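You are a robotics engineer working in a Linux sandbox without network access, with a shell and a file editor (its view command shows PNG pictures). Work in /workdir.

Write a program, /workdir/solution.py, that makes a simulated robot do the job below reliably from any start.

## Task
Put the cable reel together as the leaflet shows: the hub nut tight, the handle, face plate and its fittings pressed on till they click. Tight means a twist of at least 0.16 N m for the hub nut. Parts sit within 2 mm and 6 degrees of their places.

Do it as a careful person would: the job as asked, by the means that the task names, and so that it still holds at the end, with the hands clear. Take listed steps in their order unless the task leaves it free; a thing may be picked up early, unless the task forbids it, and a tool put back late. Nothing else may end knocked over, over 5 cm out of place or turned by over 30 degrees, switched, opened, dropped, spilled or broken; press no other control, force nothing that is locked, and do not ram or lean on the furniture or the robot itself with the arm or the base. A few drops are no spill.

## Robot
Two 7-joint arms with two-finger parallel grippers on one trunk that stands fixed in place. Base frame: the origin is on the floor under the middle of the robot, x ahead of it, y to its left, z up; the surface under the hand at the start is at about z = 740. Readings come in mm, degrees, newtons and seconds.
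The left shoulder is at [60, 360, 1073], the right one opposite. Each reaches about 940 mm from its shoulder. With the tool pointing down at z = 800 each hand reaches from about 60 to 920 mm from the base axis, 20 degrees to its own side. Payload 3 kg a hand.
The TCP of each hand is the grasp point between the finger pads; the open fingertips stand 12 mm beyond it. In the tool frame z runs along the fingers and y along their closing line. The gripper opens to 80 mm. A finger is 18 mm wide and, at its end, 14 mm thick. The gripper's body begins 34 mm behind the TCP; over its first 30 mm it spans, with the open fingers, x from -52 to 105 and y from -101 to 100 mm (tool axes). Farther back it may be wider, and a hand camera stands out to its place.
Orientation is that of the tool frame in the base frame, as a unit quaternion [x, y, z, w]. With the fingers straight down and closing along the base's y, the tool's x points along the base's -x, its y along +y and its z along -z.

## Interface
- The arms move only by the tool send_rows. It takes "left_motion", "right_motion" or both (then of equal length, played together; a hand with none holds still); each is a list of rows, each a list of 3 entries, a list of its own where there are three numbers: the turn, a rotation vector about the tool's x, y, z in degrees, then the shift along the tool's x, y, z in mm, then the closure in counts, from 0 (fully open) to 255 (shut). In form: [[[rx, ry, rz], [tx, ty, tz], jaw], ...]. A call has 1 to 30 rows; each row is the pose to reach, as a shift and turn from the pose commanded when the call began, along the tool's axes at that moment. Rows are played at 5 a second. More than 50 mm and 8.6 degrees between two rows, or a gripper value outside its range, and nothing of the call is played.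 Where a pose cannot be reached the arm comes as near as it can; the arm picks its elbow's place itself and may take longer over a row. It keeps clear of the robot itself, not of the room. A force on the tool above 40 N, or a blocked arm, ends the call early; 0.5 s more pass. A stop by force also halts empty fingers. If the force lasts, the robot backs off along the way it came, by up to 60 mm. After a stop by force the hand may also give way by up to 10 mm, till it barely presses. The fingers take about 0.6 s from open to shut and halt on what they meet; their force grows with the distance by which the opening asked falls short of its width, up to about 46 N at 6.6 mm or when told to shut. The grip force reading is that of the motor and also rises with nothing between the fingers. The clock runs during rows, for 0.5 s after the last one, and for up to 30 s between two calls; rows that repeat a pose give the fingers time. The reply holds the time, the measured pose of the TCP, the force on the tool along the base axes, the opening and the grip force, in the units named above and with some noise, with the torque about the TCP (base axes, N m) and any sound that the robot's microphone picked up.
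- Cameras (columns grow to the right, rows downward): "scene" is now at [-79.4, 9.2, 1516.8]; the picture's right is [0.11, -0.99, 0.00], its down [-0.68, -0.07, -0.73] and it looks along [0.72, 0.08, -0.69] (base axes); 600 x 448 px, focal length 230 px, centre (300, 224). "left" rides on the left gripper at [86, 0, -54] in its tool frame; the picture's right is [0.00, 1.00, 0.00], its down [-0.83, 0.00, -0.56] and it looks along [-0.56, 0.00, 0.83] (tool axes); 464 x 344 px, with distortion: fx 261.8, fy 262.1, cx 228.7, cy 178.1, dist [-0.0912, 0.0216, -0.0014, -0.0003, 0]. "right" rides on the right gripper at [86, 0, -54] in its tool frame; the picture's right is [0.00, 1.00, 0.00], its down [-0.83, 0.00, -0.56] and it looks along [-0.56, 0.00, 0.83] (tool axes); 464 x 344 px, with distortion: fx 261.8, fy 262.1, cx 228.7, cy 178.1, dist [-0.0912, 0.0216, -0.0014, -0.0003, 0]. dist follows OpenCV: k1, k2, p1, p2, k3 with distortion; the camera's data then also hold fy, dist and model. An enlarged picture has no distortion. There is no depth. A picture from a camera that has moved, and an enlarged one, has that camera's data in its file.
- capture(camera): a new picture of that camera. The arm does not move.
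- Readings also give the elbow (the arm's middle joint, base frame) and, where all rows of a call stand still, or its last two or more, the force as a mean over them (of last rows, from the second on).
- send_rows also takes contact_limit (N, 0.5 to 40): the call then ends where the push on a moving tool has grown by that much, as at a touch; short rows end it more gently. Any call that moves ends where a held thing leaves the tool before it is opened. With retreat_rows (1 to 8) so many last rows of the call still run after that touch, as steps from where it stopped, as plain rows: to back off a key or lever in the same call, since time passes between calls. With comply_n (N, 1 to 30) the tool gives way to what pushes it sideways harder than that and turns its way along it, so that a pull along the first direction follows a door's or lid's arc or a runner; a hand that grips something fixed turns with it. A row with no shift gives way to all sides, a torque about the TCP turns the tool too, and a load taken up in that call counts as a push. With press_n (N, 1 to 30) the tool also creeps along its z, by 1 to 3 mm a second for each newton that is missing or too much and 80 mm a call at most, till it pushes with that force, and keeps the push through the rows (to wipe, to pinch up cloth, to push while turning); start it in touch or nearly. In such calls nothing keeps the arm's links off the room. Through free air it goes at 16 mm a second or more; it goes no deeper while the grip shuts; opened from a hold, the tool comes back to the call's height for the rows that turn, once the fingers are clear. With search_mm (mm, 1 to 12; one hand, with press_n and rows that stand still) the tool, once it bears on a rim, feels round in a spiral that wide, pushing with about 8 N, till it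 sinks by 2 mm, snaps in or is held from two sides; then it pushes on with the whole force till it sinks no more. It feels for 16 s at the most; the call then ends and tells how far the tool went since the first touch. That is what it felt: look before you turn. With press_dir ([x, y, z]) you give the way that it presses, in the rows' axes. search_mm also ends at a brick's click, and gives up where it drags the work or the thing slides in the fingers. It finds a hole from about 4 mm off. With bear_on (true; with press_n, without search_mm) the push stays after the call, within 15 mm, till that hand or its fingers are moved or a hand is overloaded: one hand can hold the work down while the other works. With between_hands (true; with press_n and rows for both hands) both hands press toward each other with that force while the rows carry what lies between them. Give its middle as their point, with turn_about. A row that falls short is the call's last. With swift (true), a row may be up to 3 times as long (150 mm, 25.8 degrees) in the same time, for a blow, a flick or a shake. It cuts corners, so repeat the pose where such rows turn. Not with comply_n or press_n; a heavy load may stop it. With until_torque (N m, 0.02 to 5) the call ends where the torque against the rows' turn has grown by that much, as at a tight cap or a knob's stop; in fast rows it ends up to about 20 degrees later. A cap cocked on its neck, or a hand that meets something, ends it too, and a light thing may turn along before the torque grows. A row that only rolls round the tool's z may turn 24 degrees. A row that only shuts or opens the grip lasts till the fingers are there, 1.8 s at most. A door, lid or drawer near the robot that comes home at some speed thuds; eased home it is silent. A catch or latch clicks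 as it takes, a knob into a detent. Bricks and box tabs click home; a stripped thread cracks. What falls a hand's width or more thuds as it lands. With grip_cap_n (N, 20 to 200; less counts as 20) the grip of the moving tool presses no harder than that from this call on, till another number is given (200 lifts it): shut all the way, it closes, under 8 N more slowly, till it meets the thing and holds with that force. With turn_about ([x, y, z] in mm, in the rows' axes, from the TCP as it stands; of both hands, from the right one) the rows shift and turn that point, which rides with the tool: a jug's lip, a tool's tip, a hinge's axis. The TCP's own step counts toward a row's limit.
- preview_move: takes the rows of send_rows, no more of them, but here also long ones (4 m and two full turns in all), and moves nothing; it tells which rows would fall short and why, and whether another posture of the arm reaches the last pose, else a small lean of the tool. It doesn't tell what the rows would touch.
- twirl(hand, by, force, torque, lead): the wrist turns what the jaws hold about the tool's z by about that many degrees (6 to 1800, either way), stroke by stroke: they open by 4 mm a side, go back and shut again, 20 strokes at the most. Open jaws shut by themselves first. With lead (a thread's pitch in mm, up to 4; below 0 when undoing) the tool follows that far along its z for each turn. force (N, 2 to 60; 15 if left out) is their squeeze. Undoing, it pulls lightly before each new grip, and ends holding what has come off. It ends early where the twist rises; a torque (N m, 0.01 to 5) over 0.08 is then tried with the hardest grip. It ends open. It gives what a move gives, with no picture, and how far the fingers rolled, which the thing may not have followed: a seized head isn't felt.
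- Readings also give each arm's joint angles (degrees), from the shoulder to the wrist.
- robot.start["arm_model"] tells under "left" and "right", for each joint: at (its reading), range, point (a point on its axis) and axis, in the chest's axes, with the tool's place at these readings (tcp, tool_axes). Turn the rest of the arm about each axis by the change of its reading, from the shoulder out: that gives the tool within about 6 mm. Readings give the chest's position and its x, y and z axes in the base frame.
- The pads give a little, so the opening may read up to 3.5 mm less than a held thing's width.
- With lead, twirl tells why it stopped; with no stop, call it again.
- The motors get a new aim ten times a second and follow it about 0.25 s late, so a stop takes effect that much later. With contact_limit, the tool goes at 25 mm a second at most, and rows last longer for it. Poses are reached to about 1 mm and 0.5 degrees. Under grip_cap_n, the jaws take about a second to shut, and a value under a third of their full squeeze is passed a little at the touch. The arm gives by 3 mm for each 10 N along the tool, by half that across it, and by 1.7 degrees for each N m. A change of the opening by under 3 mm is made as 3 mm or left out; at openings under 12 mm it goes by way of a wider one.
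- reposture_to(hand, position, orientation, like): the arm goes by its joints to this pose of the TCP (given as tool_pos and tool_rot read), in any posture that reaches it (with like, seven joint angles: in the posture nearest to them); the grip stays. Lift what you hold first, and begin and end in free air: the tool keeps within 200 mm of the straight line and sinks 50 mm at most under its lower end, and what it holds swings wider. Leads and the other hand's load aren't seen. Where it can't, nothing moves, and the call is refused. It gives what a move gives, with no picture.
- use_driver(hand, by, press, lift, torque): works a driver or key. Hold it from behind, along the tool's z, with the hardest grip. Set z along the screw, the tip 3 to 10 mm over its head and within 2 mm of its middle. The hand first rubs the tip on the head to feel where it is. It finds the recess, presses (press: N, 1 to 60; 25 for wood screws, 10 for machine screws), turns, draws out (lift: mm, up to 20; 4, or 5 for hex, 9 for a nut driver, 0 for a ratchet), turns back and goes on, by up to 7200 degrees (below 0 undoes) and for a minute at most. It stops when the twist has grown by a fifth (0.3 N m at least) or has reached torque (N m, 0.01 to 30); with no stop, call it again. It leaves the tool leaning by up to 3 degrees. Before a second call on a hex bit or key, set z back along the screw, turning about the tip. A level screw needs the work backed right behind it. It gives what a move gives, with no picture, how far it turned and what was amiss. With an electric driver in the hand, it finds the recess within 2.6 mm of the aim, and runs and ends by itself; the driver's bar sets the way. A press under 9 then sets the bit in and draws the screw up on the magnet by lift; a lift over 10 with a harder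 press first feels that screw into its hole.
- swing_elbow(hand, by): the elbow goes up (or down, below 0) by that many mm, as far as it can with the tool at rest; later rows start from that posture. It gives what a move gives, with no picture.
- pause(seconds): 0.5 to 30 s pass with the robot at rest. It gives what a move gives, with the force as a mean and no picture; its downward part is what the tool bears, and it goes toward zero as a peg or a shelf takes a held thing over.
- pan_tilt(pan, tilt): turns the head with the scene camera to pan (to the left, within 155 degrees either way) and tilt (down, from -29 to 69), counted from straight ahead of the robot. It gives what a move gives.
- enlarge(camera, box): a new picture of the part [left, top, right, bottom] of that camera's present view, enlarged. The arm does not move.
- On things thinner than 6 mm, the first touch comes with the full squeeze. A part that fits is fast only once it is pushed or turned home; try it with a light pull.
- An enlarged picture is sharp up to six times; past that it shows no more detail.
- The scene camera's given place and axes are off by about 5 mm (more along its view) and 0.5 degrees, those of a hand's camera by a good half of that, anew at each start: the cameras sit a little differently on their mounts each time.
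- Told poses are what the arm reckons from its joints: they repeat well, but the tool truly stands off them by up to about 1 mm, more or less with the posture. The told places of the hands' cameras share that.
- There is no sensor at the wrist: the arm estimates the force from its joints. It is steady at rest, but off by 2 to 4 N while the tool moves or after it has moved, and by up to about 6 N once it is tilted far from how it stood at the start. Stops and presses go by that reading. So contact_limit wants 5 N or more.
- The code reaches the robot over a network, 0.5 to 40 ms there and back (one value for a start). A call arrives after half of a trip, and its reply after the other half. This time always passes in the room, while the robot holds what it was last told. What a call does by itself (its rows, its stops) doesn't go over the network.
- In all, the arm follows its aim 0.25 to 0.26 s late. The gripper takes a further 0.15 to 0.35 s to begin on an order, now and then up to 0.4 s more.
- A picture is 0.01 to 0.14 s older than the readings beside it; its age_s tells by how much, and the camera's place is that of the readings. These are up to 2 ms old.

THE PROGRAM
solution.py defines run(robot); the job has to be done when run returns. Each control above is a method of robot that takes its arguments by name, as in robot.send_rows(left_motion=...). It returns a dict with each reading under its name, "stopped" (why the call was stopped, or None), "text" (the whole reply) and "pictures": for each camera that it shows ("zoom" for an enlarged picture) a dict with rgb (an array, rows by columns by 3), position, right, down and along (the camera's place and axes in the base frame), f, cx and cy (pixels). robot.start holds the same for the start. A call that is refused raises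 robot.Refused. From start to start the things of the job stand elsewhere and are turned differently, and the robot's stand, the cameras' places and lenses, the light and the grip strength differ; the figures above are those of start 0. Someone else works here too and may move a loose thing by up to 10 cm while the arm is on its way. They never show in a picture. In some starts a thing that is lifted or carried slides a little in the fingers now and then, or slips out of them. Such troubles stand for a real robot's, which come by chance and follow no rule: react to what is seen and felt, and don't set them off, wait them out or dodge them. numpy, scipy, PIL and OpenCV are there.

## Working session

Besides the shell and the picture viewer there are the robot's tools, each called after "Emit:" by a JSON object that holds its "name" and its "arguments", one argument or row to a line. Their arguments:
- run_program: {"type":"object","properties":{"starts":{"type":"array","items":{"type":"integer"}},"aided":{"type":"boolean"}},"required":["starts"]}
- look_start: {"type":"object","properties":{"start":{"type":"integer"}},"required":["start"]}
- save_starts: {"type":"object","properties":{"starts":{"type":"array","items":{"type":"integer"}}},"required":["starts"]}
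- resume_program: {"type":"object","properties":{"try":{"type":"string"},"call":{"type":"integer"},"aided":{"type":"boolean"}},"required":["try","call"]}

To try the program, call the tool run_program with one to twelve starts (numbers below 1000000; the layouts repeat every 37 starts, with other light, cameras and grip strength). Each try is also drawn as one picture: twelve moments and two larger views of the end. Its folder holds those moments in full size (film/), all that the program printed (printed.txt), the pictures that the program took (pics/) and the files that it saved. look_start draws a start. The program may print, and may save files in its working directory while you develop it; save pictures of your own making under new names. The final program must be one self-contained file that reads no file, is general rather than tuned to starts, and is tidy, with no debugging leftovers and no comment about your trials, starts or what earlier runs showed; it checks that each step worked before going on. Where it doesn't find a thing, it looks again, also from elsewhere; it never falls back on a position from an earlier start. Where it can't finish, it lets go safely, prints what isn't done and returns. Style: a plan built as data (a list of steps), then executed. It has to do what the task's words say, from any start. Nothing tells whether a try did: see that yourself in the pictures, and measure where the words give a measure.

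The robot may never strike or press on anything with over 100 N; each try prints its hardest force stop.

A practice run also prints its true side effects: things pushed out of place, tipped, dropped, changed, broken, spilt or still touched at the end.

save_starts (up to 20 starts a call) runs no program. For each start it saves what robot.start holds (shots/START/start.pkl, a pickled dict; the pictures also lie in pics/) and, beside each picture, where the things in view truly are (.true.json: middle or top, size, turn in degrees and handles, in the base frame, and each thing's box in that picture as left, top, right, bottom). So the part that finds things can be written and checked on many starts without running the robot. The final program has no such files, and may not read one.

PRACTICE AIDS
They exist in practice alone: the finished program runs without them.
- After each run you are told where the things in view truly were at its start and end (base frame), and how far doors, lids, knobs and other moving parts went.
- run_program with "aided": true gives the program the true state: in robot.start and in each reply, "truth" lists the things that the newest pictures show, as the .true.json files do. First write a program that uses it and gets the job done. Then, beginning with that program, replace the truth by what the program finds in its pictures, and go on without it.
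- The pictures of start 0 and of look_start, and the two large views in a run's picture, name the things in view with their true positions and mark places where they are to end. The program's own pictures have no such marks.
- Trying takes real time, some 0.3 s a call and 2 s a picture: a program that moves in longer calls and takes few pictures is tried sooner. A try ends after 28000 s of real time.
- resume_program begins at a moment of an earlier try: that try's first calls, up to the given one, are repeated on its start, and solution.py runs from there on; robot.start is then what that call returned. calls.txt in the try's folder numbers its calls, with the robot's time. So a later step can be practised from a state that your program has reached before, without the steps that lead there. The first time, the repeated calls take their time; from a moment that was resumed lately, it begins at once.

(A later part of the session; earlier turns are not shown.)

```bash
cd /workdir; cat src/h_search.py
```

```text
# ---------------------------------------------------------------- searching pictures for parts

DIRECTIONS = 8      # of edges, told apart in a search
# Slack of a part on a level, of one that may lean, and of one that is seen from two sides.
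FLAT, FREE, LOOSE = (3, 3, 0.3, 0.1, 0.1, 6), (3, 3, 1.5, 8, 8, 8), (4, 4, 4, 12, 12, 12)


@functools.cache
def template(solid, direction):
    """Edge points, with their tangents, that show from a direction; in no order."""
    eye = solid.middle + 350 * unit(direction)
    edges = np.random.default_rng(0).permutation(solid.outline(eye))[:max(int(9 * solid.radius), 200)]
    return edges[~solid.hides(edges[:, :3], eye)]


def stitched(pictures, pose, blockers):
    """One view out of enlarged pictures that were taken from the same place."""
    f = max(picture["f"] for picture in pictures)
    corners = np.array([(corner * np.array(p["rgb"].shape[1::-1]) - (p["cx"], p["cy"])) * f / p["f"]
                        for p in pictures for corner in (0, 1)])
    centre, size = -corners.min(0), np.ptp(corners, axis=0).astype(int)
    total = 0
    for picture in pictures:
        scale, (height, width) = f / picture["f"], picture["rgb"].shape[:2]
        warp = np.c_[scale * np.eye(2), centre - 0.5 - scale * (np.array([picture["cx"], picture["cy"]]) - 0.5)]
        weight = np.outer(*(np.minimum(np.bartlett(length) + 0.002, 0.4) for length in (height, width)))[..., None]
        tile = (np.dstack([picture["rgb"], np.ones((height, width))]) * weight).astype(np.float32)
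        total = total + cv2.warpAffine(tile, warp, size, flags=cv2.INTER_CUBIC)
    rgb = np.clip(total[..., :3] / np.maximum(total[..., 3:], 1e-9), 0, 255)
    return View({"rgb": rgb, "f": f, "cx": centre[0], "cy": centre[1]}, pose, blockers)


def board_in(view):
    """Where, in a view from afar, a grey mat of the board's size is bordered on all sides by wood."""
    step, band = 4.0, 22.0
    xs, ys = np.arange(100, 1300, step), np.arange(-900, 1000, step)
    pixels = view.project(lattice(xs, ys, [BOARD_TOP]))[0].reshape(len(xs), len(ys), 2)
    red, green, blue = np.moveaxis(np.log(view.sample(pixels) + 8), 2, 0)
    greyness = np.clip(blue - red - np.maximum(2 * green - red - blue, 0), -0.9, 0.3)
    spans = [np.arange(-half - 120, half + 121, step) for half in BOARD_HALF]
    grid, found = lattice(*spans, [0]).reshape(len(spans[0]), -1, 3), []
    for yaw in np.arange(-15, 15.1, 1.5):
        local, sides = place(rot_z(-yaw), grid), []
        for axis, sign in itertools.product((0, 1), SIDES):
            beyond = sign * local[..., axis] - BOARD_HALF[axis] + MAT_INSET
            strip = (abs(beyond) < band) & (abs(local[..., 1 - axis]) < BOARD_HALF[1 - axis] - band)
            inner, outer = strip & (beyond < 0), strip & (beyond >= 0)
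            sides.append(cv2.filter2D(greyness, -1, inner / inner.sum() - outer / outer.sum()))
        scores = np.mean(np.sqrt(np.maximum(sides, 0)), 0) ** 2
        row, column = np.unravel_index(scores.argmax(), scores.shape)
        found.append(Fit(shift(xs[row], ys[column], BOARD_TOP) @ rot_z(yaw), float(scores.max())))
    return max(found, key=lambda result: result.score)


def tint_of(view, board):
    """The colour cast of a view, from the board's grey mat."""
    points = place(board, lattice(*(np.arange(20 - half, half - 20, 10) for half in BOARD_HALF), [0]))
    colours = view.sample(view.project(points[view.sees(points)])[0][None])[0] + 1
    return np.median(colours / colours.mean(1, keepdims=True), 0) if len(colours) > 100 else np.ones(3, np.float32)


def board_near(pose, views):
    """The board's pose, from the edges of its mat and its rim."""
    rough = fit(BOARD, pose, views, (15, 15, 0.01, 0.01, 0.01, 2), 16).pose
    seeds = [rough @ shift(x, y) for x in (-5, 0, 5) for y in (-5, 0, 5)]
    return max((fit(BOARD, seed, views, (5, 5, 0.01, 0.01, 0.01, 0.5), 3) for seed in seeds), key=lambda result: result.score)


class Scan:
    """A view with maps of its edges by direction, to try many poses of a part on at little cost."""

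    def __init__(self, source, distance=None):
        self.source = source
        self.view = view = source if distance is None else source.shrunk(min(1.6 * distance / source.f, 1))
        self.covered = np.zeros(view.rgb.shape[:2], bool)
        dx, dy = (cv2.Sobel(view.smooth, -1, *order, ksize=5, scale=1 / 64) for order in ((1, 0), (0, 1)))
        normals = [compass(180 * k / DIRECTIONS)[:2].astype(np.float32) for k in range(DIRECTIONS)]
        slopes, light, maps = [contrast(x * dx + y * dy) for x, y in normals], view.smooth.mean(2), []
        for k, (normal, slope) in enumerate(zip(normals, slopes)):
            profile = [cv2.warpAffine(slope, np.c_[np.eye(2), step * normal], view.size, borderMode=cv2.BORDER_REPLICATE)
                       for step in (-3, -1, 0, 1, 3)]
            sharp = (view.sharpness(*profile, light) * (slope > 2.2 * slopes[k - DIRECTIONS // 2])).astype(np.float32)
            maps.append(np.max([weight * cv2.dilate(sharp, cv2.getStructuringElement(cv2.MORPH_ELLIPSE, (size, size)))
                                for size, weight in ((3, 1.0), (5, 0.8), (7, 0.45))], 0))
        self.maps, self.own_blockers = np.array(maps), source.blockers
        if distance is None:
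            for solid, pose in view.blockers:
                self.cover(solid, pose)

    def allow_for(self, things, keep_surfaces):
        """Let known things stand in the way; unless something may lie on them, leave out all that shows of them."""
        self.source.blockers = self.own_blockers + things
        for solid, pose in () if keep_surfaces else things:
            self.cover(solid, pose)

    def cover(self, solid, pose):
        """Leave out what shows of a known thing."""
        mask = np.zeros(self.covered.shape, np.uint8)
        pixels, depth = self.view.project(place(pose, solid.skin))
        mask.reshape(-1)[self.index(pixels)] = 1
        size = 2 * int(solid.step * self.view.f / max(depth.min(), 40) + 1.5) + 1
        self.covered |= cv2.dilate(mask, cv2.getStructuringElement(cv2.MORPH_ELLIPSE, (size, size))) > 0
        self.maps[:, self.covered] = 0.25

    def index(self, pixels):
        whole = np.clip((pixels + 0.5).astype(int), 0, self.view.size - 1)
        return whole[..., 1] * self.view.size[0] + whole[..., 0]

    def indices(self, middles, offsets):
        """Pixel indices of the offsets from each of the middles."""
        turn, (width, height) = self.view.pose[:3, :3], self.view.size
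        a, b = ((middles - self.view.eye) @ turn).astype(np.float32), (offsets @ turn).astype(np.float32)
        scale = np.float32(self.view.f) / (a[:, 2, None] + b[:, 2])
        columns, rows = (((a[:, k, None] + b[:, k]) * scale + np.float32(self.view.centre[k] + 0.5)).astype(np.int32) for k in (0, 1))
        return np.clip(rows, 0, height - 1) * width + np.clip(columns, 0, width - 1)

    def scores(self, solid, turn, middles, count, paint=None):
        """How well the picture's edges, and its colours if given, agree with the solid at each of the middles."""
        middle, turn = middles.mean(0), turn[:3, :3]
        edges = template(solid, tuple(np.round(4 * unit(self.view.eye - middle) @ turn)))
        offsets, tangents = (edges[:count, :3] - solid.middle) @ turn.T, edges[:count, 3:] @ turn.T
        along_x, along_y = (self.view.project(middle + offsets + tangents)[0] - self.view.project(middle + offsets)[0]).T
        layers = np.round(np.arctan2(along_x, -along_y) * DIRECTIONS / np.pi).astype(int) % DIRECTIONS
        scores = np.ones(len(middles))
        if paint is not None:
            scores = np.clip(2.2 * paint.take(self.indices(middles, (solid.core - solid.middle) @ turn.T)).mean(1) - 0.9, 0, 1)
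        live = scores > 0.3
        scores[live] *= self.maps.take(self.indices(middles[live], offsets) + layers * self.covered.size).mean(1)
        return scores * live

    def likely(self, kind, spots, paint):
        """Which spots have the part's colour and some edge within its reach."""
        pixels, depth = self.view.project(spots)
        wanted = ((pixels > 8) & (pixels < self.view.size - 8)).all(1) & (depth > 40)
        for mask in (paint, self.maps.max(0) > 0.6):
            distance = cv2.distanceTransform((~mask).astype(np.uint8), cv2.DIST_L2, 3)
            wanted &= distance.take(self.index(pixels)) < (0.6 * kind.solid.radius + 5) * self.view.f / depth
        return spots[wanted]

    def candidates(self, kind, bench, relief, spots, ceiling):
        """Likely poses of a part that rests over one of the spots, each as score, pose and this scan."""
        paint, solid, found = self.view.painted(kind.paint) & ~self.covered, kind.solid, []
        spots = self.likely(kind, np.c_[spots[:, :2], np.minimum(relief.height(spots), ceiling) + solid.middle[2]], paint)
        patches = np.unique(spots[:, :2] // 90, axis=0, return_inverse=True)[1]
        for patch in (spots[patches == number] for number in np.unique(patches)):
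            for turn, middles, odds in resting_places(kind, bench, relief, patch, ceiling):
                scores = odds * self.scores(solid, turn, middles, 56, paint)
                found += [(scores[k], shift(*middles[k]) @ turn @ shift(*-solid.middle), self)
                          for k in peaks(scores, middles, solid.radius, 3)]
        return found


def peaks(scores, places, distance, most):
    """Indices of the best scores at places that lie apart."""
    scores, chosen = scores.copy(), []
    while len(chosen) < most and len(scores) and scores.max() > 0.2:
        chosen.append(int(scores.argmax()))
        scores[np.linalg.norm(places - places[chosen[-1]], axis=1) < distance] = 0
    return chosen


def resting_places(kind, bench, relief, spots, ceiling):
    """Each way in which a part can rest over some spots, flat or leaning on the board's edge: turn, middles, odds."""
    solid = kind.solid
    hull, step = solid.creases[::len(solid.creases) // 60 + 1, :3] - solid.middle, np.degrees(3.6 / solid.radius)
    turns = [(rot_z(yaw) @ stance, 1.0 if number == 0 or kind.count > 2 else 0.9)
             for number, (stance, period) in enumerate(kind.stances) if period is not None
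             for yaw in np.linspace(0, period, int(period / step) + 1, endpoint=False)]
    is_even = min(relief.room(spots).min(), -bench.overhang(spots).max()) > solid.radius

    def dropped(turn, places):
        offsets = hull @ turn[:3, :3].T
        return (relief.height(places[:, None] + offsets * (0.9, 0.9, 1)) - offsets[:, 2]).max(1), -offsets[:, 2].min()

    for turn, odds in turns:
        height, rise = dropped(turn, spots[:1] if is_even else spots)
        height = height + np.zeros(len(spots))
        below = height - rise < ceiling
        if below.any():
            yield turn, np.c_[spots[:, :2], height][below], odds
    lean = np.degrees(np.arcsin(min((BOARD_TOP - TABLE) / solid.radius, 0.7)))
    for axis in range(2) if lean > 15 else ():
        edge = spots[abs(bench.overhang(spots)[:, axis] - 2) < 0.5 * solid.radius]
        if len(edge):
            outward = bench.board[:3, axis] * np.sign((edge[0] - bench.board[:3, 3]) @ bench.board[:3, axis])
            for (turn, odds), angle in itertools.product(turns, (0.8 * lean, 1.3 * lean)):
                turn = spin(angle * np.cross(UP, outward)) @ turn
                height, rise = dropped(turn, edge)
                touches = abs(height - rise - TABLE - 2.1) < 2
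                if touches.any():
                    yield turn, np.c_[edge[:, :2], height - 1][touches], odds


def slack_of(kind, pose, bench):
    near_edge = bench.overhang(place(pose, kind.solid.middle)).max() > -0.3 * kind.solid.radius
    return FREE if near_edge or kind.stance_of(pose)[1] > 3 else FLAT


def best_fit(kind, pose, views, slack, reach, scan=None):
    """The best fit among a pose and those that look like it; a scan helps to pick from many."""
    first = fit(kind.solid, pose, views, slack, reach)
    others = [first.pose @ change for change in kind.lookalikes]
    if scan is not None and len(others) > 5:
        others.sort(key=lambda other: -scan.scores(kind.solid, other, place(other, [kind.solid.middle]), 900)[0])
    fits = [first] + [fit(kind.solid, other, views, slack, 0.6 * reach) for other in others[:5]]
    return max(fits, key=lambda result: result.score)


def search(kind, scans, bench, relief, spots, views=None, ceiling=BOARD_TOP + 3, slack=None):
    """The best fit of a part that rests under the ceiling over one of the spots; in the views, or else in one scan."""
    guesses = [guess for scan in scans for guess in scan.candidates(kind, bench, relief, spots, ceiling)]
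    if not guesses:
        return Fit(np.eye(4))
    scores, poses = (np.array([guess[k] for guess in guesses]) for k in (0, 1))
    radius, middles, found = kind.solid.radius, poses[:, :3, :3] @ kind.solid.middle + poses[:, :3, 3], []
    traits = np.c_[middles, radius * poses[:, :3, 2], radius * poses[:, :3, 0] * (not kind.is_round)]
    for peak in peaks(scores, middles, 1.1 * radius, 3):
        nearby = (np.linalg.norm(middles - middles[peak], axis=1) < 0.6 * radius) & (scores > 0.7 * scores.max())
        for k in peaks(scores * nearby, traits, 0.3 * radius, 4):
            score, pose, scan = guesses[k]
            result = best_fit(kind, pose, views or [scan.source], slack or slack_of(kind, pose, bench), 3, scan)
            found.append(Fit(result.pose, 0.75 * result.score + 0.25 * score, result.points))
    return max(found, key=lambda result: result.score)


def spots_on(bench, kind, margin=(35, 75)):
    step = 2.5 if kind.solid.radius < 40 else 3.5
    return place(bench.board, lattice(*(np.arange(-half, half, step) for half in BOARD_HALF + margin), [0]))
```

```bash
cd /workdir; cat src/i_planner.py src/j_mover.py
```

```text
# ---------------------------------------------------------------- choosing hands, grasps and ways

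RELAY_PRICE = 6.0       # of putting a part down to take it anew
REEL_RIM = np.array([94 * compass(angle) for angle in range(0, 360, 10)])
REEL_BOW = np.vstack([slab(-53, 53, -147, -147, 0, 0, 12)] + [slab(s * 53, s * 53, -135, -90, 0, 0, 12) for s in SIDES])
REEL_FEET = np.array([(0, 0, 0), (-45, -105, 0), (45, -105, 0)])


def arm_prices(hand, tools):
    """How awkward each tool pose is; infinite where it can't be taken."""
    prices = np.full(len(tools), np.inf)
    live = np.flatnonzero((tools[:, 2, 2] < -0.45) & (abs(tools[:, 2, 1]) < 0.25))
    prices[live] = hand.strain(tools[live]) + (np.degrees(np.arccos(-tools[live, 2, 2].clip(-1))) / 40) ** 2
    return prices


def tool_prices(hand, relief, tools, gaps):
    """How awkward and how crowded each tool pose is."""
    prices = arm_prices(hand, tools)
    for gap in np.unique(gaps):
        for points, limits in ((finger_points(gap), ((1.5, -0.3, np.inf), (3, -0.3, 2.5), (6, -0.3, 0.7))),
                               (BODY_POINTS, ((6, -1.5, np.inf), (9, -5, 1.5)))):
            live = np.flatnonzero(np.isfinite(prices) & (gaps == gap))
            world = spread(tools[live], points)
            for margin, depth, price in limits:
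                prices[live[relief.intrusion(world, margin) > depth]] += price
    return prices


def grasp_prices(hand, relief, kind, poses, wanted=slice(None)):
    """For each of the kind's grasps its price at the best of some equivalent poses of the part, and that pose."""
    grasps, widths, _ = kind.grasps
    prices = np.full((len(poses), len(grasps)), np.inf)
    tools = (poses[:, None] @ grasps[wanted]).reshape(-1, 4, 4)
    gaps = np.tile(opening_for(widths[wanted]), len(poses))
    prices[:, wanted] = tool_prices(hand, relief, tools, gaps).reshape(len(poses), -1)
    return prices.min(0), poses[prices.argmin(0)]


def cheapest(prices, count):
    order = np.argsort(prices)[:count]
    return order[np.isfinite(prices[order])]


@dataclass
class Hop:
    """One carry of a part by one hand."""
    price: float
    hand: Hand = None
    grasp: np.ndarray = None    # the tool in the part's frame
    width: float = 0.0
    start: np.ndarray = None    # poses of the part
    end: np.ndarray = None
    is_last: bool = True


def price_of(hop):
    return hop.price


class Planner:
    def __init__(self, bench, hands):
        self.bench, self.hands = bench, hands

    def route(self, part, goal, favourite=None):
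        """The first hop of the best way to bring a part to its goal: straight there, or to a place to take it anew."""
        kind, relief, symmetries = part.kind, self.bench.relief(part), np.array(part.kind.symmetries)
        grasps, widths, holds = kind.grasps
        takes, starts, gives, ends = {}, {}, {}, {}
        for hand in self.hands:
            takes[hand], starts[hand] = grasp_prices(hand, relief, kind, kind.tidied(part.pose) @ symmetries)
            gives[hand], ends[hand] = grasp_prices(hand, relief, kind, goal @ symmetries)
            takes[hand] += 1.5 * (hand is not favourite)
            gives[hand] += kind.fitting_prices

        def hop(hand, prices, poses, is_last):
            k = np.argmin(takes[hand] + prices)
            return Hop(takes[hand][k] + prices[k], hand, grasps[k], widths[k], starts[hand][k], poses[k], is_last)

        best = min((hop(hand, gives[hand], ends[hand], True) for hand in self.hands), key=price_of)
        if best.price < RELAY_PRICE + min(prices.min() for prices in takes.values()) + 1:
            return best
        for rest in self.rests(part, goal, relief, takes, gives):
            onward = min(np.min(grasp_prices(hand, relief, kind, rest @ symmetries, cheapest(gives[hand], 60))[0] + gives[hand])
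                         for hand in self.hands)
            onward = RELAY_PRICE + min(onward, 30 + tilt_of(kind.tidied(rest)) / 6)
            for hand, slope in itertools.product(self.hands, (0, -10, 10) if kind.is_round else (0,)):
                tipped = shift(*kind.solid.middle) @ rot_y(slope) @ shift(*-kind.solid.middle)
                extra = holds + onward + 0.1 * abs(slope)
                prices, poses = grasp_prices(hand, relief, kind, shift(z=0.5 + 0.13 * abs(slope)) @ rest @ symmetries @ tipped,
                                             np.flatnonzero(takes[hand] + extra < best.price))
                best = min(best, hop(hand, prices + extra, poses, False), key=price_of)
        return best

    def spots(self, part, relief, pricing, most):
        """The best few places on the board with room to put a part down."""
        solid = part.kind.solid
        spots = place(self.bench.board, lattice(*(np.arange(-half, half, 10) for half in BOARD_HALF), [0]))
        size = np.linalg.norm((solid.creases[:, :3] - solid.middle)[:, :2 if solid.radius > 40 else 3], axis=1).max()
        room, inside = relief.room(spots) - size, -self.bench.overhang(spots).max(1) - min(size, 40)
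        prices = np.minimum(pricing(spots), 50) + np.exp(2 - room / 25) + np.exp(1 - inside / 15)
        return spots[peaks(np.where((room > 8) & (inside > 10), 100 - prices, 0), spots, 70, most)]

    def rests(self, part, goal, relief, takes, gives):
        """Poses at which a part could be put down on its way."""
        def pricing(spots):
            way = np.linalg.norm(spots - part.middle, axis=1) + np.linalg.norm(spots - goal[:3, 3], axis=1)
            return way / 300 + sum(np.min([prices[hand].min() + reach_price(hand, spots, 660) for hand in self.hands], 0)
                                   for prices in (takes, gives))

        for spot, (stance, period) in itertools.product(self.spots(part, relief, pricing, 4), part.kind.stances[:2]):
            for yaw in range(0, 360, 360 if part.kind.is_round and not period else 30):
                yield part.kind.at_rest(rot_z(yaw) @ stance, spot)

    def way_out(self, hand, part):
        """A pose at which the hand can put down the part that it holds."""
        kind, relief = part.kind, self.bench.relief()
        spots = self.spots(part, relief, lambda spots: np.linalg.norm(spots - part.middle, axis=1) / 100 + reach_price(hand, spots), 6)
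        up = kind.stance_of(part.pose)[0]
        turns = [rot_z(yaw) @ turn for yaw in range(0, 360, 15) for turn in (swung(up, UP), part.pose)]
        poses = np.array([kind.at_rest(turn, spot) for spot in spots for turn in turns]).reshape(-1, 4, 4)
        tools = shift(z=1.5) @ poses @ inverse(part.placing)
        prices = tool_prices(hand, relief, tools, np.full(len(tools), opening_for(hand.gap)))
        prices += [kind.stance_of(pose)[1] / 3 + norm(turn_between(part.pose, pose)) / 180 for pose in poses]
        if not np.isfinite(prices).any():
            raise Setback(f"there is no place to put the {kind.name} down")
        return poses[prices.argmin()]

    def clearance(self, hand, start, end, gap):
        """The least height of the tool at which it and its load pass over all things between two poses."""
        points, load = np.vstack([finger_points(gap), BODY_POINTS]), self.bench.held_by(hand)
        if load:
            points = np.vstack([points, place(load.placing, load.kind.solid.skin[:900])])
        path = np.array([moved_to(pose, pose[:3, 3] * (1, 1, 0)) for pose in [start] + hand.line(start, end, 50)])
        return self.bench.relief().intrusion(spread(path, points), 9).max()

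    def best_tool(self, tools, gap, without=(), favourite=None):
        """The price, hand and pose of the easiest among some tool poses."""
        relief, tools = self.bench.relief(*without), np.array(tools)
        prices = np.array([tool_prices(hand, relief, tools, np.full(len(tools), gap)) + 1.5 * (hand is not favourite)
                           for hand in self.hands])
        side, k = np.unravel_index(prices.argmin(), prices.shape)
        return prices[side, k], self.hands[side], tools[k]

    def viewpoints(self, point, distance, gap, favourite, without):
        """A hand, and two tool poses from which it sees a point from different sides."""
        turns = np.array([tool_pose((0, 0, 0), yaw, lean) for yaw in range(0, 360, 20) for lean in (-15, 0, 15, 30)])
        tools = turns @ shift(*-place(CAMERA_MOUNT, (0, 0, distance)))
        tools[:, :3, 3] += point
        relief, sights = self.bench.relief(*without), turns[:, :3, :3] @ CAMERA_MOUNT[:3, 2]
        hidden = relief.intrusion(point - sights[:, None] * np.arange(18, distance, 4)[:, None], 6) > 0
        alike, options = sights @ sights.T > np.cos(np.radians(35)), []
        for hand in self.hands:
            prices = tool_prices(hand, relief, shift(z=-12) @ tools, np.full(len(tools), gap)) + 8 * hidden
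            pairs = np.add.outer(prices, prices) + 12 * alike + 0.5 * (4 - np.einsum("aij,bij->ab", turns, turns))
            first, second = np.unravel_index(pairs.argmin(), pairs.shape)
            options.append((pairs.min() + 2 * (hand is not favourite), hand, tools[first], tools[second]))
        return min(options, key=lambda option: option[0])

    def better_place(self, shell, work):
        """The member and hop by which to slide the reel to where some work is easier, or None if it should stay.

        work: loose parts, each with its seat in the shell's frame.
        """
        bench, members = self.bench, self.bench.joined_to(shell)
        relief, here = bench.relief(*members), shell.pose
        offsets, yaws = lattice(np.arange(-240, 241, 20), np.arange(-240, 241, 20), [0]), np.arange(-180, 180, 15)
        poses = np.tile([rot_z(yaw) @ moved_to(here, 0) for yaw in yaws], (len(offsets), 1, 1))
        poses[:, :3, 3] = here[:3, 3] + np.repeat(offsets, len(yaws), 0)
        effort = np.add.outer(np.linalg.norm(offsets, axis=1) / 150, abs(yaws) / 120).ravel()
        is_free = relief.room(spread(poses, np.vstack([REEL_RIM, REEL_BOW, REEL_BOW * (1, 1.12, 1)]))).min(1) > 8
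        is_borne = (bench.overhang(spread(poses, REEL_FEET)).max(2) < (-55, -5, -5)).all(1)
        prices = np.where(effort == 0, 8.0 * ~is_free + 8.0 * ~is_borne, np.where(is_free & is_borne, 4 + effort, np.inf))
        poses, effort, prices = (column[np.isfinite(prices)] for column in (poses, effort, prices))
        prices += np.min([reach_price(hand, poses[:, :3, 3]) for hand in self.hands], 0)
        prices += sum(self.work_prices(part, poses @ seat) for part, seat in work)
        for part, _ in work:
            prices += (np.maximum(185 - np.linalg.norm(poses[:, :2, 3] - part.middle[:2], axis=1), 0) / 30) ** 2
        body = np.vstack([REEL_RIM, REEL_BOW if len(members) > 1 else REEL_BOW[REEL_BOW[:, 1] > -115]])
        for k in cheapest(prices, 1500):
            if effort[k] == 0:
                return None
            room = relief.room(spread(np.array([slid(here, poses[k], share) for share in np.linspace(0, 1, 20)]), body))
            if room.min() >= min(7, room[0].min()):
                member, hop = self.slide(members, poses[k] @ inverse(here), relief)
                if hop.price < 14:
                    return member, hop
        return None

    def work_prices(self, part, goals):
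        """A rough price of bringing a part to each of many goals."""
        kind, relief, symmetries = part.kind, self.bench.relief(part), np.array(part.kind.symmetries)
        grasps = kind.grasps[0]
        prices = RELAY_PRICE + kind.solid.radius / 6 + np.min([reach_price(hand, goals[:, :3, 3]) for hand in self.hands], 0)
        for hand in self.hands:
            takes = grasp_prices(hand, relief, kind, kind.tidied(part.pose) @ symmetries)[0] + kind.fitting_prices
            order = cheapest(takes, 60)
            for k in order[np.sort(np.unique(grasps[order, :3, :3].round(1), axis=0, return_index=True)[1])[:6]]:
                for symmetry in symmetries[:len(ALL_ROUND):6 if kind.is_round else 1]:
                    live = takes[k] < prices
                    prices[live] = np.minimum(prices[live], takes[k] + arm_prices(hand, goals[live] @ (symmetry @ grasps[k])))
        return prices

    def slide(self, members, motion, relief):
        """The part by which the reel is best given a motion, and the hop for it."""
        options = []
        for member, hand in itertools.product(members, self.hands):
            if member.kind in (REEL_SHELL, CARRYING_HANDLE) or len(members) == 1:
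                grasps, widths, holds = member.kind.grasps
                start, end = member.pose, motion @ member.pose
                prices = holds + grasp_prices(hand, relief, member.kind, end[None], np.flatnonzero(holds < 0.5))[0]
                if np.isfinite(prices).any():
                    prices += grasp_prices(hand, self.bench.relief(member), member.kind, start[None], cheapest(prices, 200))[0]
                    rolls = [hand.sign * hand.posture(pose @ grasps)[3] for pose in (start, end)]
                    prices[abs(rolls[1] - rolls[0] - heading(motion[:3, 0])) > 90] = np.inf
                k = prices.argmin()
                options.append((member, Hop(prices[k], hand, grasps[k], widths[k], start, end)))
        return min(options, key=lambda option: option[1].price)


def reach_price(hand, points, easy=690):
    """A rough price of working at the points, from their distance alone."""
    return (np.maximum(np.linalg.norm((points - hand.shoulder)[..., :2], axis=-1) - easy, 0) / 30) ** 2


def slid(start, end, share):
    """A pose on the way between two poses that differ by a level shift and turn."""
    turn = heading((end @ inverse(start))[:3, 0])
    return moved_to(rot_z(share * turn) @ start, start[:3, 3] + share * (end[:3, 3] - start[:3, 3]))


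# ---------------------------------------------------------------- moving about the bench

PARKING = np.array([400.0, 480.0, 1050.0])      # of the left hand; the right one's lies opposite
SAFE_HEIGHT = BOARD_TOP + 110                   # of an empty hand, over any part wherever it has been put


class Mover:
    """Takes the hands about, one at a time, and notices when a load is lost."""

    def __init__(self, link, bench):
        self.bench, self.hands = bench, [Hand(link, side) for side in ("left", "right")]
        self.planner, self.active, self.widths = Planner(bench, self.hands), None, {}

    def park(self, hand):
        spot = tool_pose(PARKING * (1, hand.sign, 1))
        if norm(hand.pose[:3, 3] - spot[:3, 3]) > 10:
            hand.move(shift(z=max(BOARD_TOP + 170 - hand.aim[2, 3], 0)) @ hand.aim, spot)

    def use(self, hand):
        if self.active not in (None, hand):
            self.park(self.active)
        self.active = hand

    def travel(self, hand, target, gap=None):
        """Go to a pose over whatever lies between, opening or closing the empty fingers on the way."""
        self.use(hand)
        start, is_far = hand.aim, norm((target - hand.aim)[:2, 3]) > 70
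        level = self.planner.clearance(hand, start, target, gap or hand.gap) + 8
        if is_far and not self.bench.held_by(hand):
            level = max(level, SAFE_HEIGHT)
        rise, descent = (shift(z=max(level - pose[2, 3], 0)) @ pose for pose in (start, target))
        if rise[2, 3] > start[2, 3] + 0.5:
            self.go(hand, rise, 150)
        if gap is not None:
            hand.set_jaw(gap)
        self.go(hand, descent, 220 if is_far else 140)
        if descent[2, 3] > target[2, 3] + 0.5:
            self.go(hand, target, 100)

    def go(self, hand, pose, speed):
        """Go straight through free air, and make sure of getting there with the load."""
        stopped = hand.move(pose, speed=speed)
        self.check_load(hand)
        if stopped or norm((hand.pose - pose)[:3, 3]) > 8 or norm(turn_between(hand.pose, pose)) > 5:
            raise Setback(f"the {hand.side} hand fell short of its aim ({stopped})")

    def lift(self, hand, height, speed=80):
        self.go(hand, shift(z=height) @ hand.aim, speed)

    def grip(self, hand, part, width):
        """Shut the fingers on a part; they centre it between them."""
        hand.open_to(0)
        if not width - 4.5 < hand.gap < width + 2.5:
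            found = hand.gap
            hand.open_to(opening_for(width))
            part.is_sure = False
            raise Setback(f"the fingers shut at {found:.1f} mm on the {part.kind.name}, not at {width:.1f} mm")
        self.widths[hand] = hand.gap

    def release(self, hand, part, host=None):
        hand.open_to(opening_for(self.widths[hand] + 1))
        part.hand_over(host=host)

    def check_load(self, hand):
        part = self.bench.held_by(hand)
        if part and hand.gap < 0.55 * self.widths[hand]:
            part.hand_over()
            self.bench.lose(part)
            raise Setback(f"the {part.kind.name} slipped out of the fingers")
```

```bash
cd /workdir; cat src/k_eyes.py
```

```text
# ---------------------------------------------------------------- looking

FOUND, SEEN = 0.45, 0.3     # least scores of a part that was searched for, and of one that was expected there
TILES = [(left, top, left + 232, top + 172) for left in (0, 116, 232) for top in (0, 110)]
STATIONS = [(-135, 225, 320), (-90, 110, 290), (-170, 330, 350)]    # of the left hand's surveys, from the board's middle


class Eyes:
    """Finds the board and the parts, and keeps the bench's record of them true."""

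    def __init__(self, link, bench, mover):
        self.link, self.bench, self.mover, self.refuted = link, bench, mover, []

    def view(self, hand, points, pad, *without):
        """A close view of some points by the hand's camera."""
        hand.rest()
        camera = hand.pose @ hand.mount
        local = place(inverse(camera), points)
        picture = self.link.enlarge(hand.side, np.vstack([local + (pad, pad, 0), local - (pad, pad, 0)]))
        return View(picture, camera, [(fingers(round(hand.gap)), hand.pose)] + self.bench.blockers(*without), hand.tint)

    def panorama(self, hand, station):
        x, y, z = station
        self.mover.use(hand)
        hand.set_jaw(80)
        self.mover.travel(hand, self.bench.board @ tool_pose((x, y, z)))
        hand.rest()
        pictures = [self.link.zoom(hand.side, tile) for tile in TILES]
        view = stitched(pictures, hand.pose @ hand.mount, [(fingers(80), hand.pose)])
        view.tint = hand.tint = tint_of(view, self.bench.board)
        return view

    def calibrate(self, hand):
        """Find how the camera sits on its hand, from its view of the finger pads over the mat."""
        best = Fit(np.eye(4))
        for x, y, yaw in ((-110, 150, -90), (-60, 230, -40), (-110, 60, -130)):
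            self.mover.travel(hand, self.bench.board @ tool_pose((x, hand.sign * y, 150), hand.sign * yaw), gap=42)
            hand.rest()
            pads, views = finger_pads(hand.gap), []
            for side in SIDES:
                local = place(inverse(CAMERA_MOUNT), pads.creases[side * pads.creases[:, 1] > 0, :3])
                views.append(View(self.link.enlarge(hand.side, np.vstack([local + (9, 9, 0), local - (9, 9, 0)])), CAMERA_MOUNT))
            for offset in lattice((-4, 0, 4), (-4, 0, 4), (-6, 0, 6)) @ CAMERA_MOUNT[:3, :3].T:
                result = fit(pads, shift(*offset), views, (2.5, 2.5, 5, 0.3, 0.3, 0.3), 2.5, np.eye(4), CAMERA_MOUNT)
                if result.score > best.score:
                    best = fit(pads, result.pose, views, (2.5, 2.5, 5, 0.3, 0.3, 0.3), 0.8, np.eye(4), CAMERA_MOUNT)
                    best.score = max(best.score, result.score)
            if best.score > 0.5:
                break
        hand.mount = inverse(best.pose) @ CAMERA_MOUNT

    def find_board(self):
        """Find the board from the head, then closely from both hands; returns the hands' views."""
        for hand in self.mover.hands:
            self.mover.park(hand)
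        for pan, tilt, box in ((5, 46, (130, 97, 470, 351)), (15, 42, (70, 52, 530, 396)), (-10, 50, (70, 52, 530, 396))):
            self.link.call("pan_tilt", pan=pan, tilt=tilt)
            picture = self.link.zoom("scene", box)
            camera = shift(*picture["position"])
            camera[:3, :3] = np.transpose([picture[axis] for axis in ("right", "down", "along")])
            rough, views = board_in(View(picture, trued(camera))), []
            if rough.score > 0.1:
                self.bench.board = rough.pose
                for hand in self.mover.hands:
                    self.calibrate(hand)
                    views.append(self.panorama(hand, np.multiply(STATIONS[0], (1, hand.sign, 1))))
                close = board_near(rough.pose, views)
                if close.score > 0.25:
                    self.bench.board = close.pose
                    return views
        raise Setback("the work board isn't to be seen")

    def take_stock(self, views, kinds, ceiling=BOARD_TOP + 3):
        """Search the views for one part of each of the kinds; returns those that don't show."""
        bench, scans, missing = self.bench, [Scan(view) for view in views], []
        for kind in kinds:
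            for scan in scans:
                scan.allow_for(bench.blockers(), keep_surfaces=ceiling > BOARD_TOP + 3)
            spots = spots_on(bench, kind)
            for middle, radius in ([(part.middle, kind.solid.radius) for part in bench.parts if part.kind is kind]
                                   + [(middle, 12) for other, middle in self.refuted if other is kind]):
                spots = spots[np.linalg.norm((spots - middle)[:, :2], axis=1) > radius]
            result = search(kind, scans, bench, bench.relief(), spots, ceiling=ceiling)
            if result.score > FOUND:
                is_plain = slack_of(kind, result.pose, bench) is FLAT and result.score > 0.55 and kind is not WINDING_PEG
                bench.parts.append(Part(kind, result.pose, is_sure=is_plain and ceiling < BOARD_TOP + 4))
            else:
                missing.append(kind)
        return missing

    def find(self, kind):
        """Look for a part whose place isn't known: around where it was, then from other places."""
        stations = [(hand, np.multiply(station, (1, hand.sign, 1))) for station in STATIONS for hand in self.mover.hands]
        if kind in self.bench.last_seen:
            x, y, _ = place(inverse(self.bench.board), self.bench.last_seen[kind])
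            station = np.array([np.clip(x - 150, -170, -60), np.clip(y, -380, 380), 290])
            tool = (self.bench.board @ tool_pose(station))[None]
            stations.insert(0, (min(self.mover.hands, key=lambda hand: hand.strain(tool)[0] + (hand is not self.mover.active)), station))
        for hand, station in stations:
            view = self.panorama(hand, station)
            if any(not self.take_stock([view], [kind], ceiling) for ceiling in (BOARD_TOP + 3, BOARD_TOP + 95)):
                return self.bench.parts[-1]
        self.refuted.clear()
        raise Setback(f"the {kind.name} isn't to be seen")

    def find_reel(self, shell):
        """Find the reel anew, by the topmost of its large parts."""
        bench, members = self.bench, self.bench.joined_to(shell)
        top = [part for kind in (FACE_PLATE, WINDING_DRUM, REEL_SHELL) for part in members if part.kind is kind][0]
        stand = Relief(bench.board, [])
        stand.heights += top.pose[2, 3] - shell.pose[2, 3]
        for station, hand in itertools.product(STATIONS, self.mover.hands):
            view = self.panorama(hand, np.multiply(station, (1, hand.sign, 1)))
            scan = Scan(view)
            result = search(top.kind, [scan], bench, stand, spots_on(bench, top.kind), ceiling=top.pose[2, 3] + 3)
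            if result.score > FOUND - 0.05:
                top.seen_at(result.pose)
                if top.kind is WINDING_DRUM:
                    scan.allow_for(bench.blockers(shell), keep_surfaces=True)
                    shell.seen_at(best_fit(REEL_SHELL, shell.pose, [view], FLAT, 3, scan).pose)
                return

    def inspect(self, part):
        """See how a loose part lies, from two sides; one that isn't there is struck off the bench."""
        bench, kind, views = self.bench, part.kind, []
        distance = 135 + kind.solid.radius
        price, hand, *tools = self.mover.planner.viewpoints(part.middle, distance, 60, self.mover.active, [part])
        if not np.isfinite(price):
            raise Setback(f"the {kind.name} lies out of reach")
        for tool in sorted(tools, key=lambda pose: norm(turn_between(hand.pose, pose))):
            self.mover.travel(hand, tool, gap=60)
            views.append(self.view(hand, [part.middle], kind.solid.radius + 14, part))
        if bench.overhang(part.middle).max() > -kind.solid.radius - 10:
            edges = [view.shrunk(0.5) for view in views]
            for view in edges:
                view.blockers.append((kind.solid, part.pose))
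            bench.board = fit(BOARD, bench.board, edges, (1, 1, 0.01, 0.01, 0.01, 0.02), 2.5).pose
        spots = part.middle + lattice(np.arange(-12, 13, 2), np.arange(-12, 13, 2), [0])
        scans = [Scan(view, distance) for view in views]
        result = search(kind, scans, bench, bench.relief(part), spots, views, ceiling=BOARD_TOP + 95, slack=LOOSE)
        if result.score < SEEN + 0.05:
            self.refuted.append((kind, part.middle))
            bench.lose(part)
        else:
            pose = fit(kind.solid, result.pose, views, LOOSE, 0.8).pose
            part.placing, part.is_sure = bench.settled(kind, pose, 4), True

    def refit(self, part, view, slack, reach, axes=np.eye(4)):
        """A fit of a part near its known pose."""
        changes = part.kind.lookalikes[:2] if part.kind is HUB_NUT else []
        rough = max((fit(part.kind.solid, seed, [view], slack, reach, axes=axes)
                     for seed in [part.pose] + [part.pose @ change for change in changes]), key=lambda result: result.score)
        return fit(part.kind.solid, rough.pose, [view], slack, 0.7, part.pose @ rot_z(heading((inverse(part.pose) @ rough.pose)[:3, 0]) * bool(changes)), axes)

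    def look(self, hand, part, slack, reach=2.5, around=None):
        """Correct a part's pose by a close view; returns whether it is there."""
        points = place(part.pose, part.kind.solid.creases[:, :3]) if around is None else around
        result = self.refit(part, self.view(hand, points, 3 + reach, part), slack, reach)
        if result.score > SEEN and result.points > 30:
            part.seen_at(result.pose)
        return result.score > SEEN and result.points > 30

    def look_in_hand(self, hand, part):
        """Find how the part sits in the fingers; returns whether that could be seen."""
        view = self.view(hand, place(part.pose, part.kind.solid.creases[:, :3]), 7, part)
        result = self.refit(part, view, (1, 1, 1, 1.5, 1.5, 1.5), 1.5, hand.pose)
        if result.score < 0.45:
            known = part.placing
            for x, z, turn in lattice((-4, 0, 4), (-3, 0, 3, 7), (-10, 0, 10)):
                part.placing = shift(x, 0, z + PAD_CENTRE) @ rot_y(turn) @ shift(z=-PAD_CENTRE) @ known
                other = fit(part.kind.solid, part.pose, [view], (3, 1, 3, 2, 6, 2), 2.5, axes=hand.pose)
                result = other if other.score > result.score + 0.08 else result
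            part.placing = known
        if result.score > SEEN:
            part.seen_at(result.pose)
        return result.score > SEEN
```

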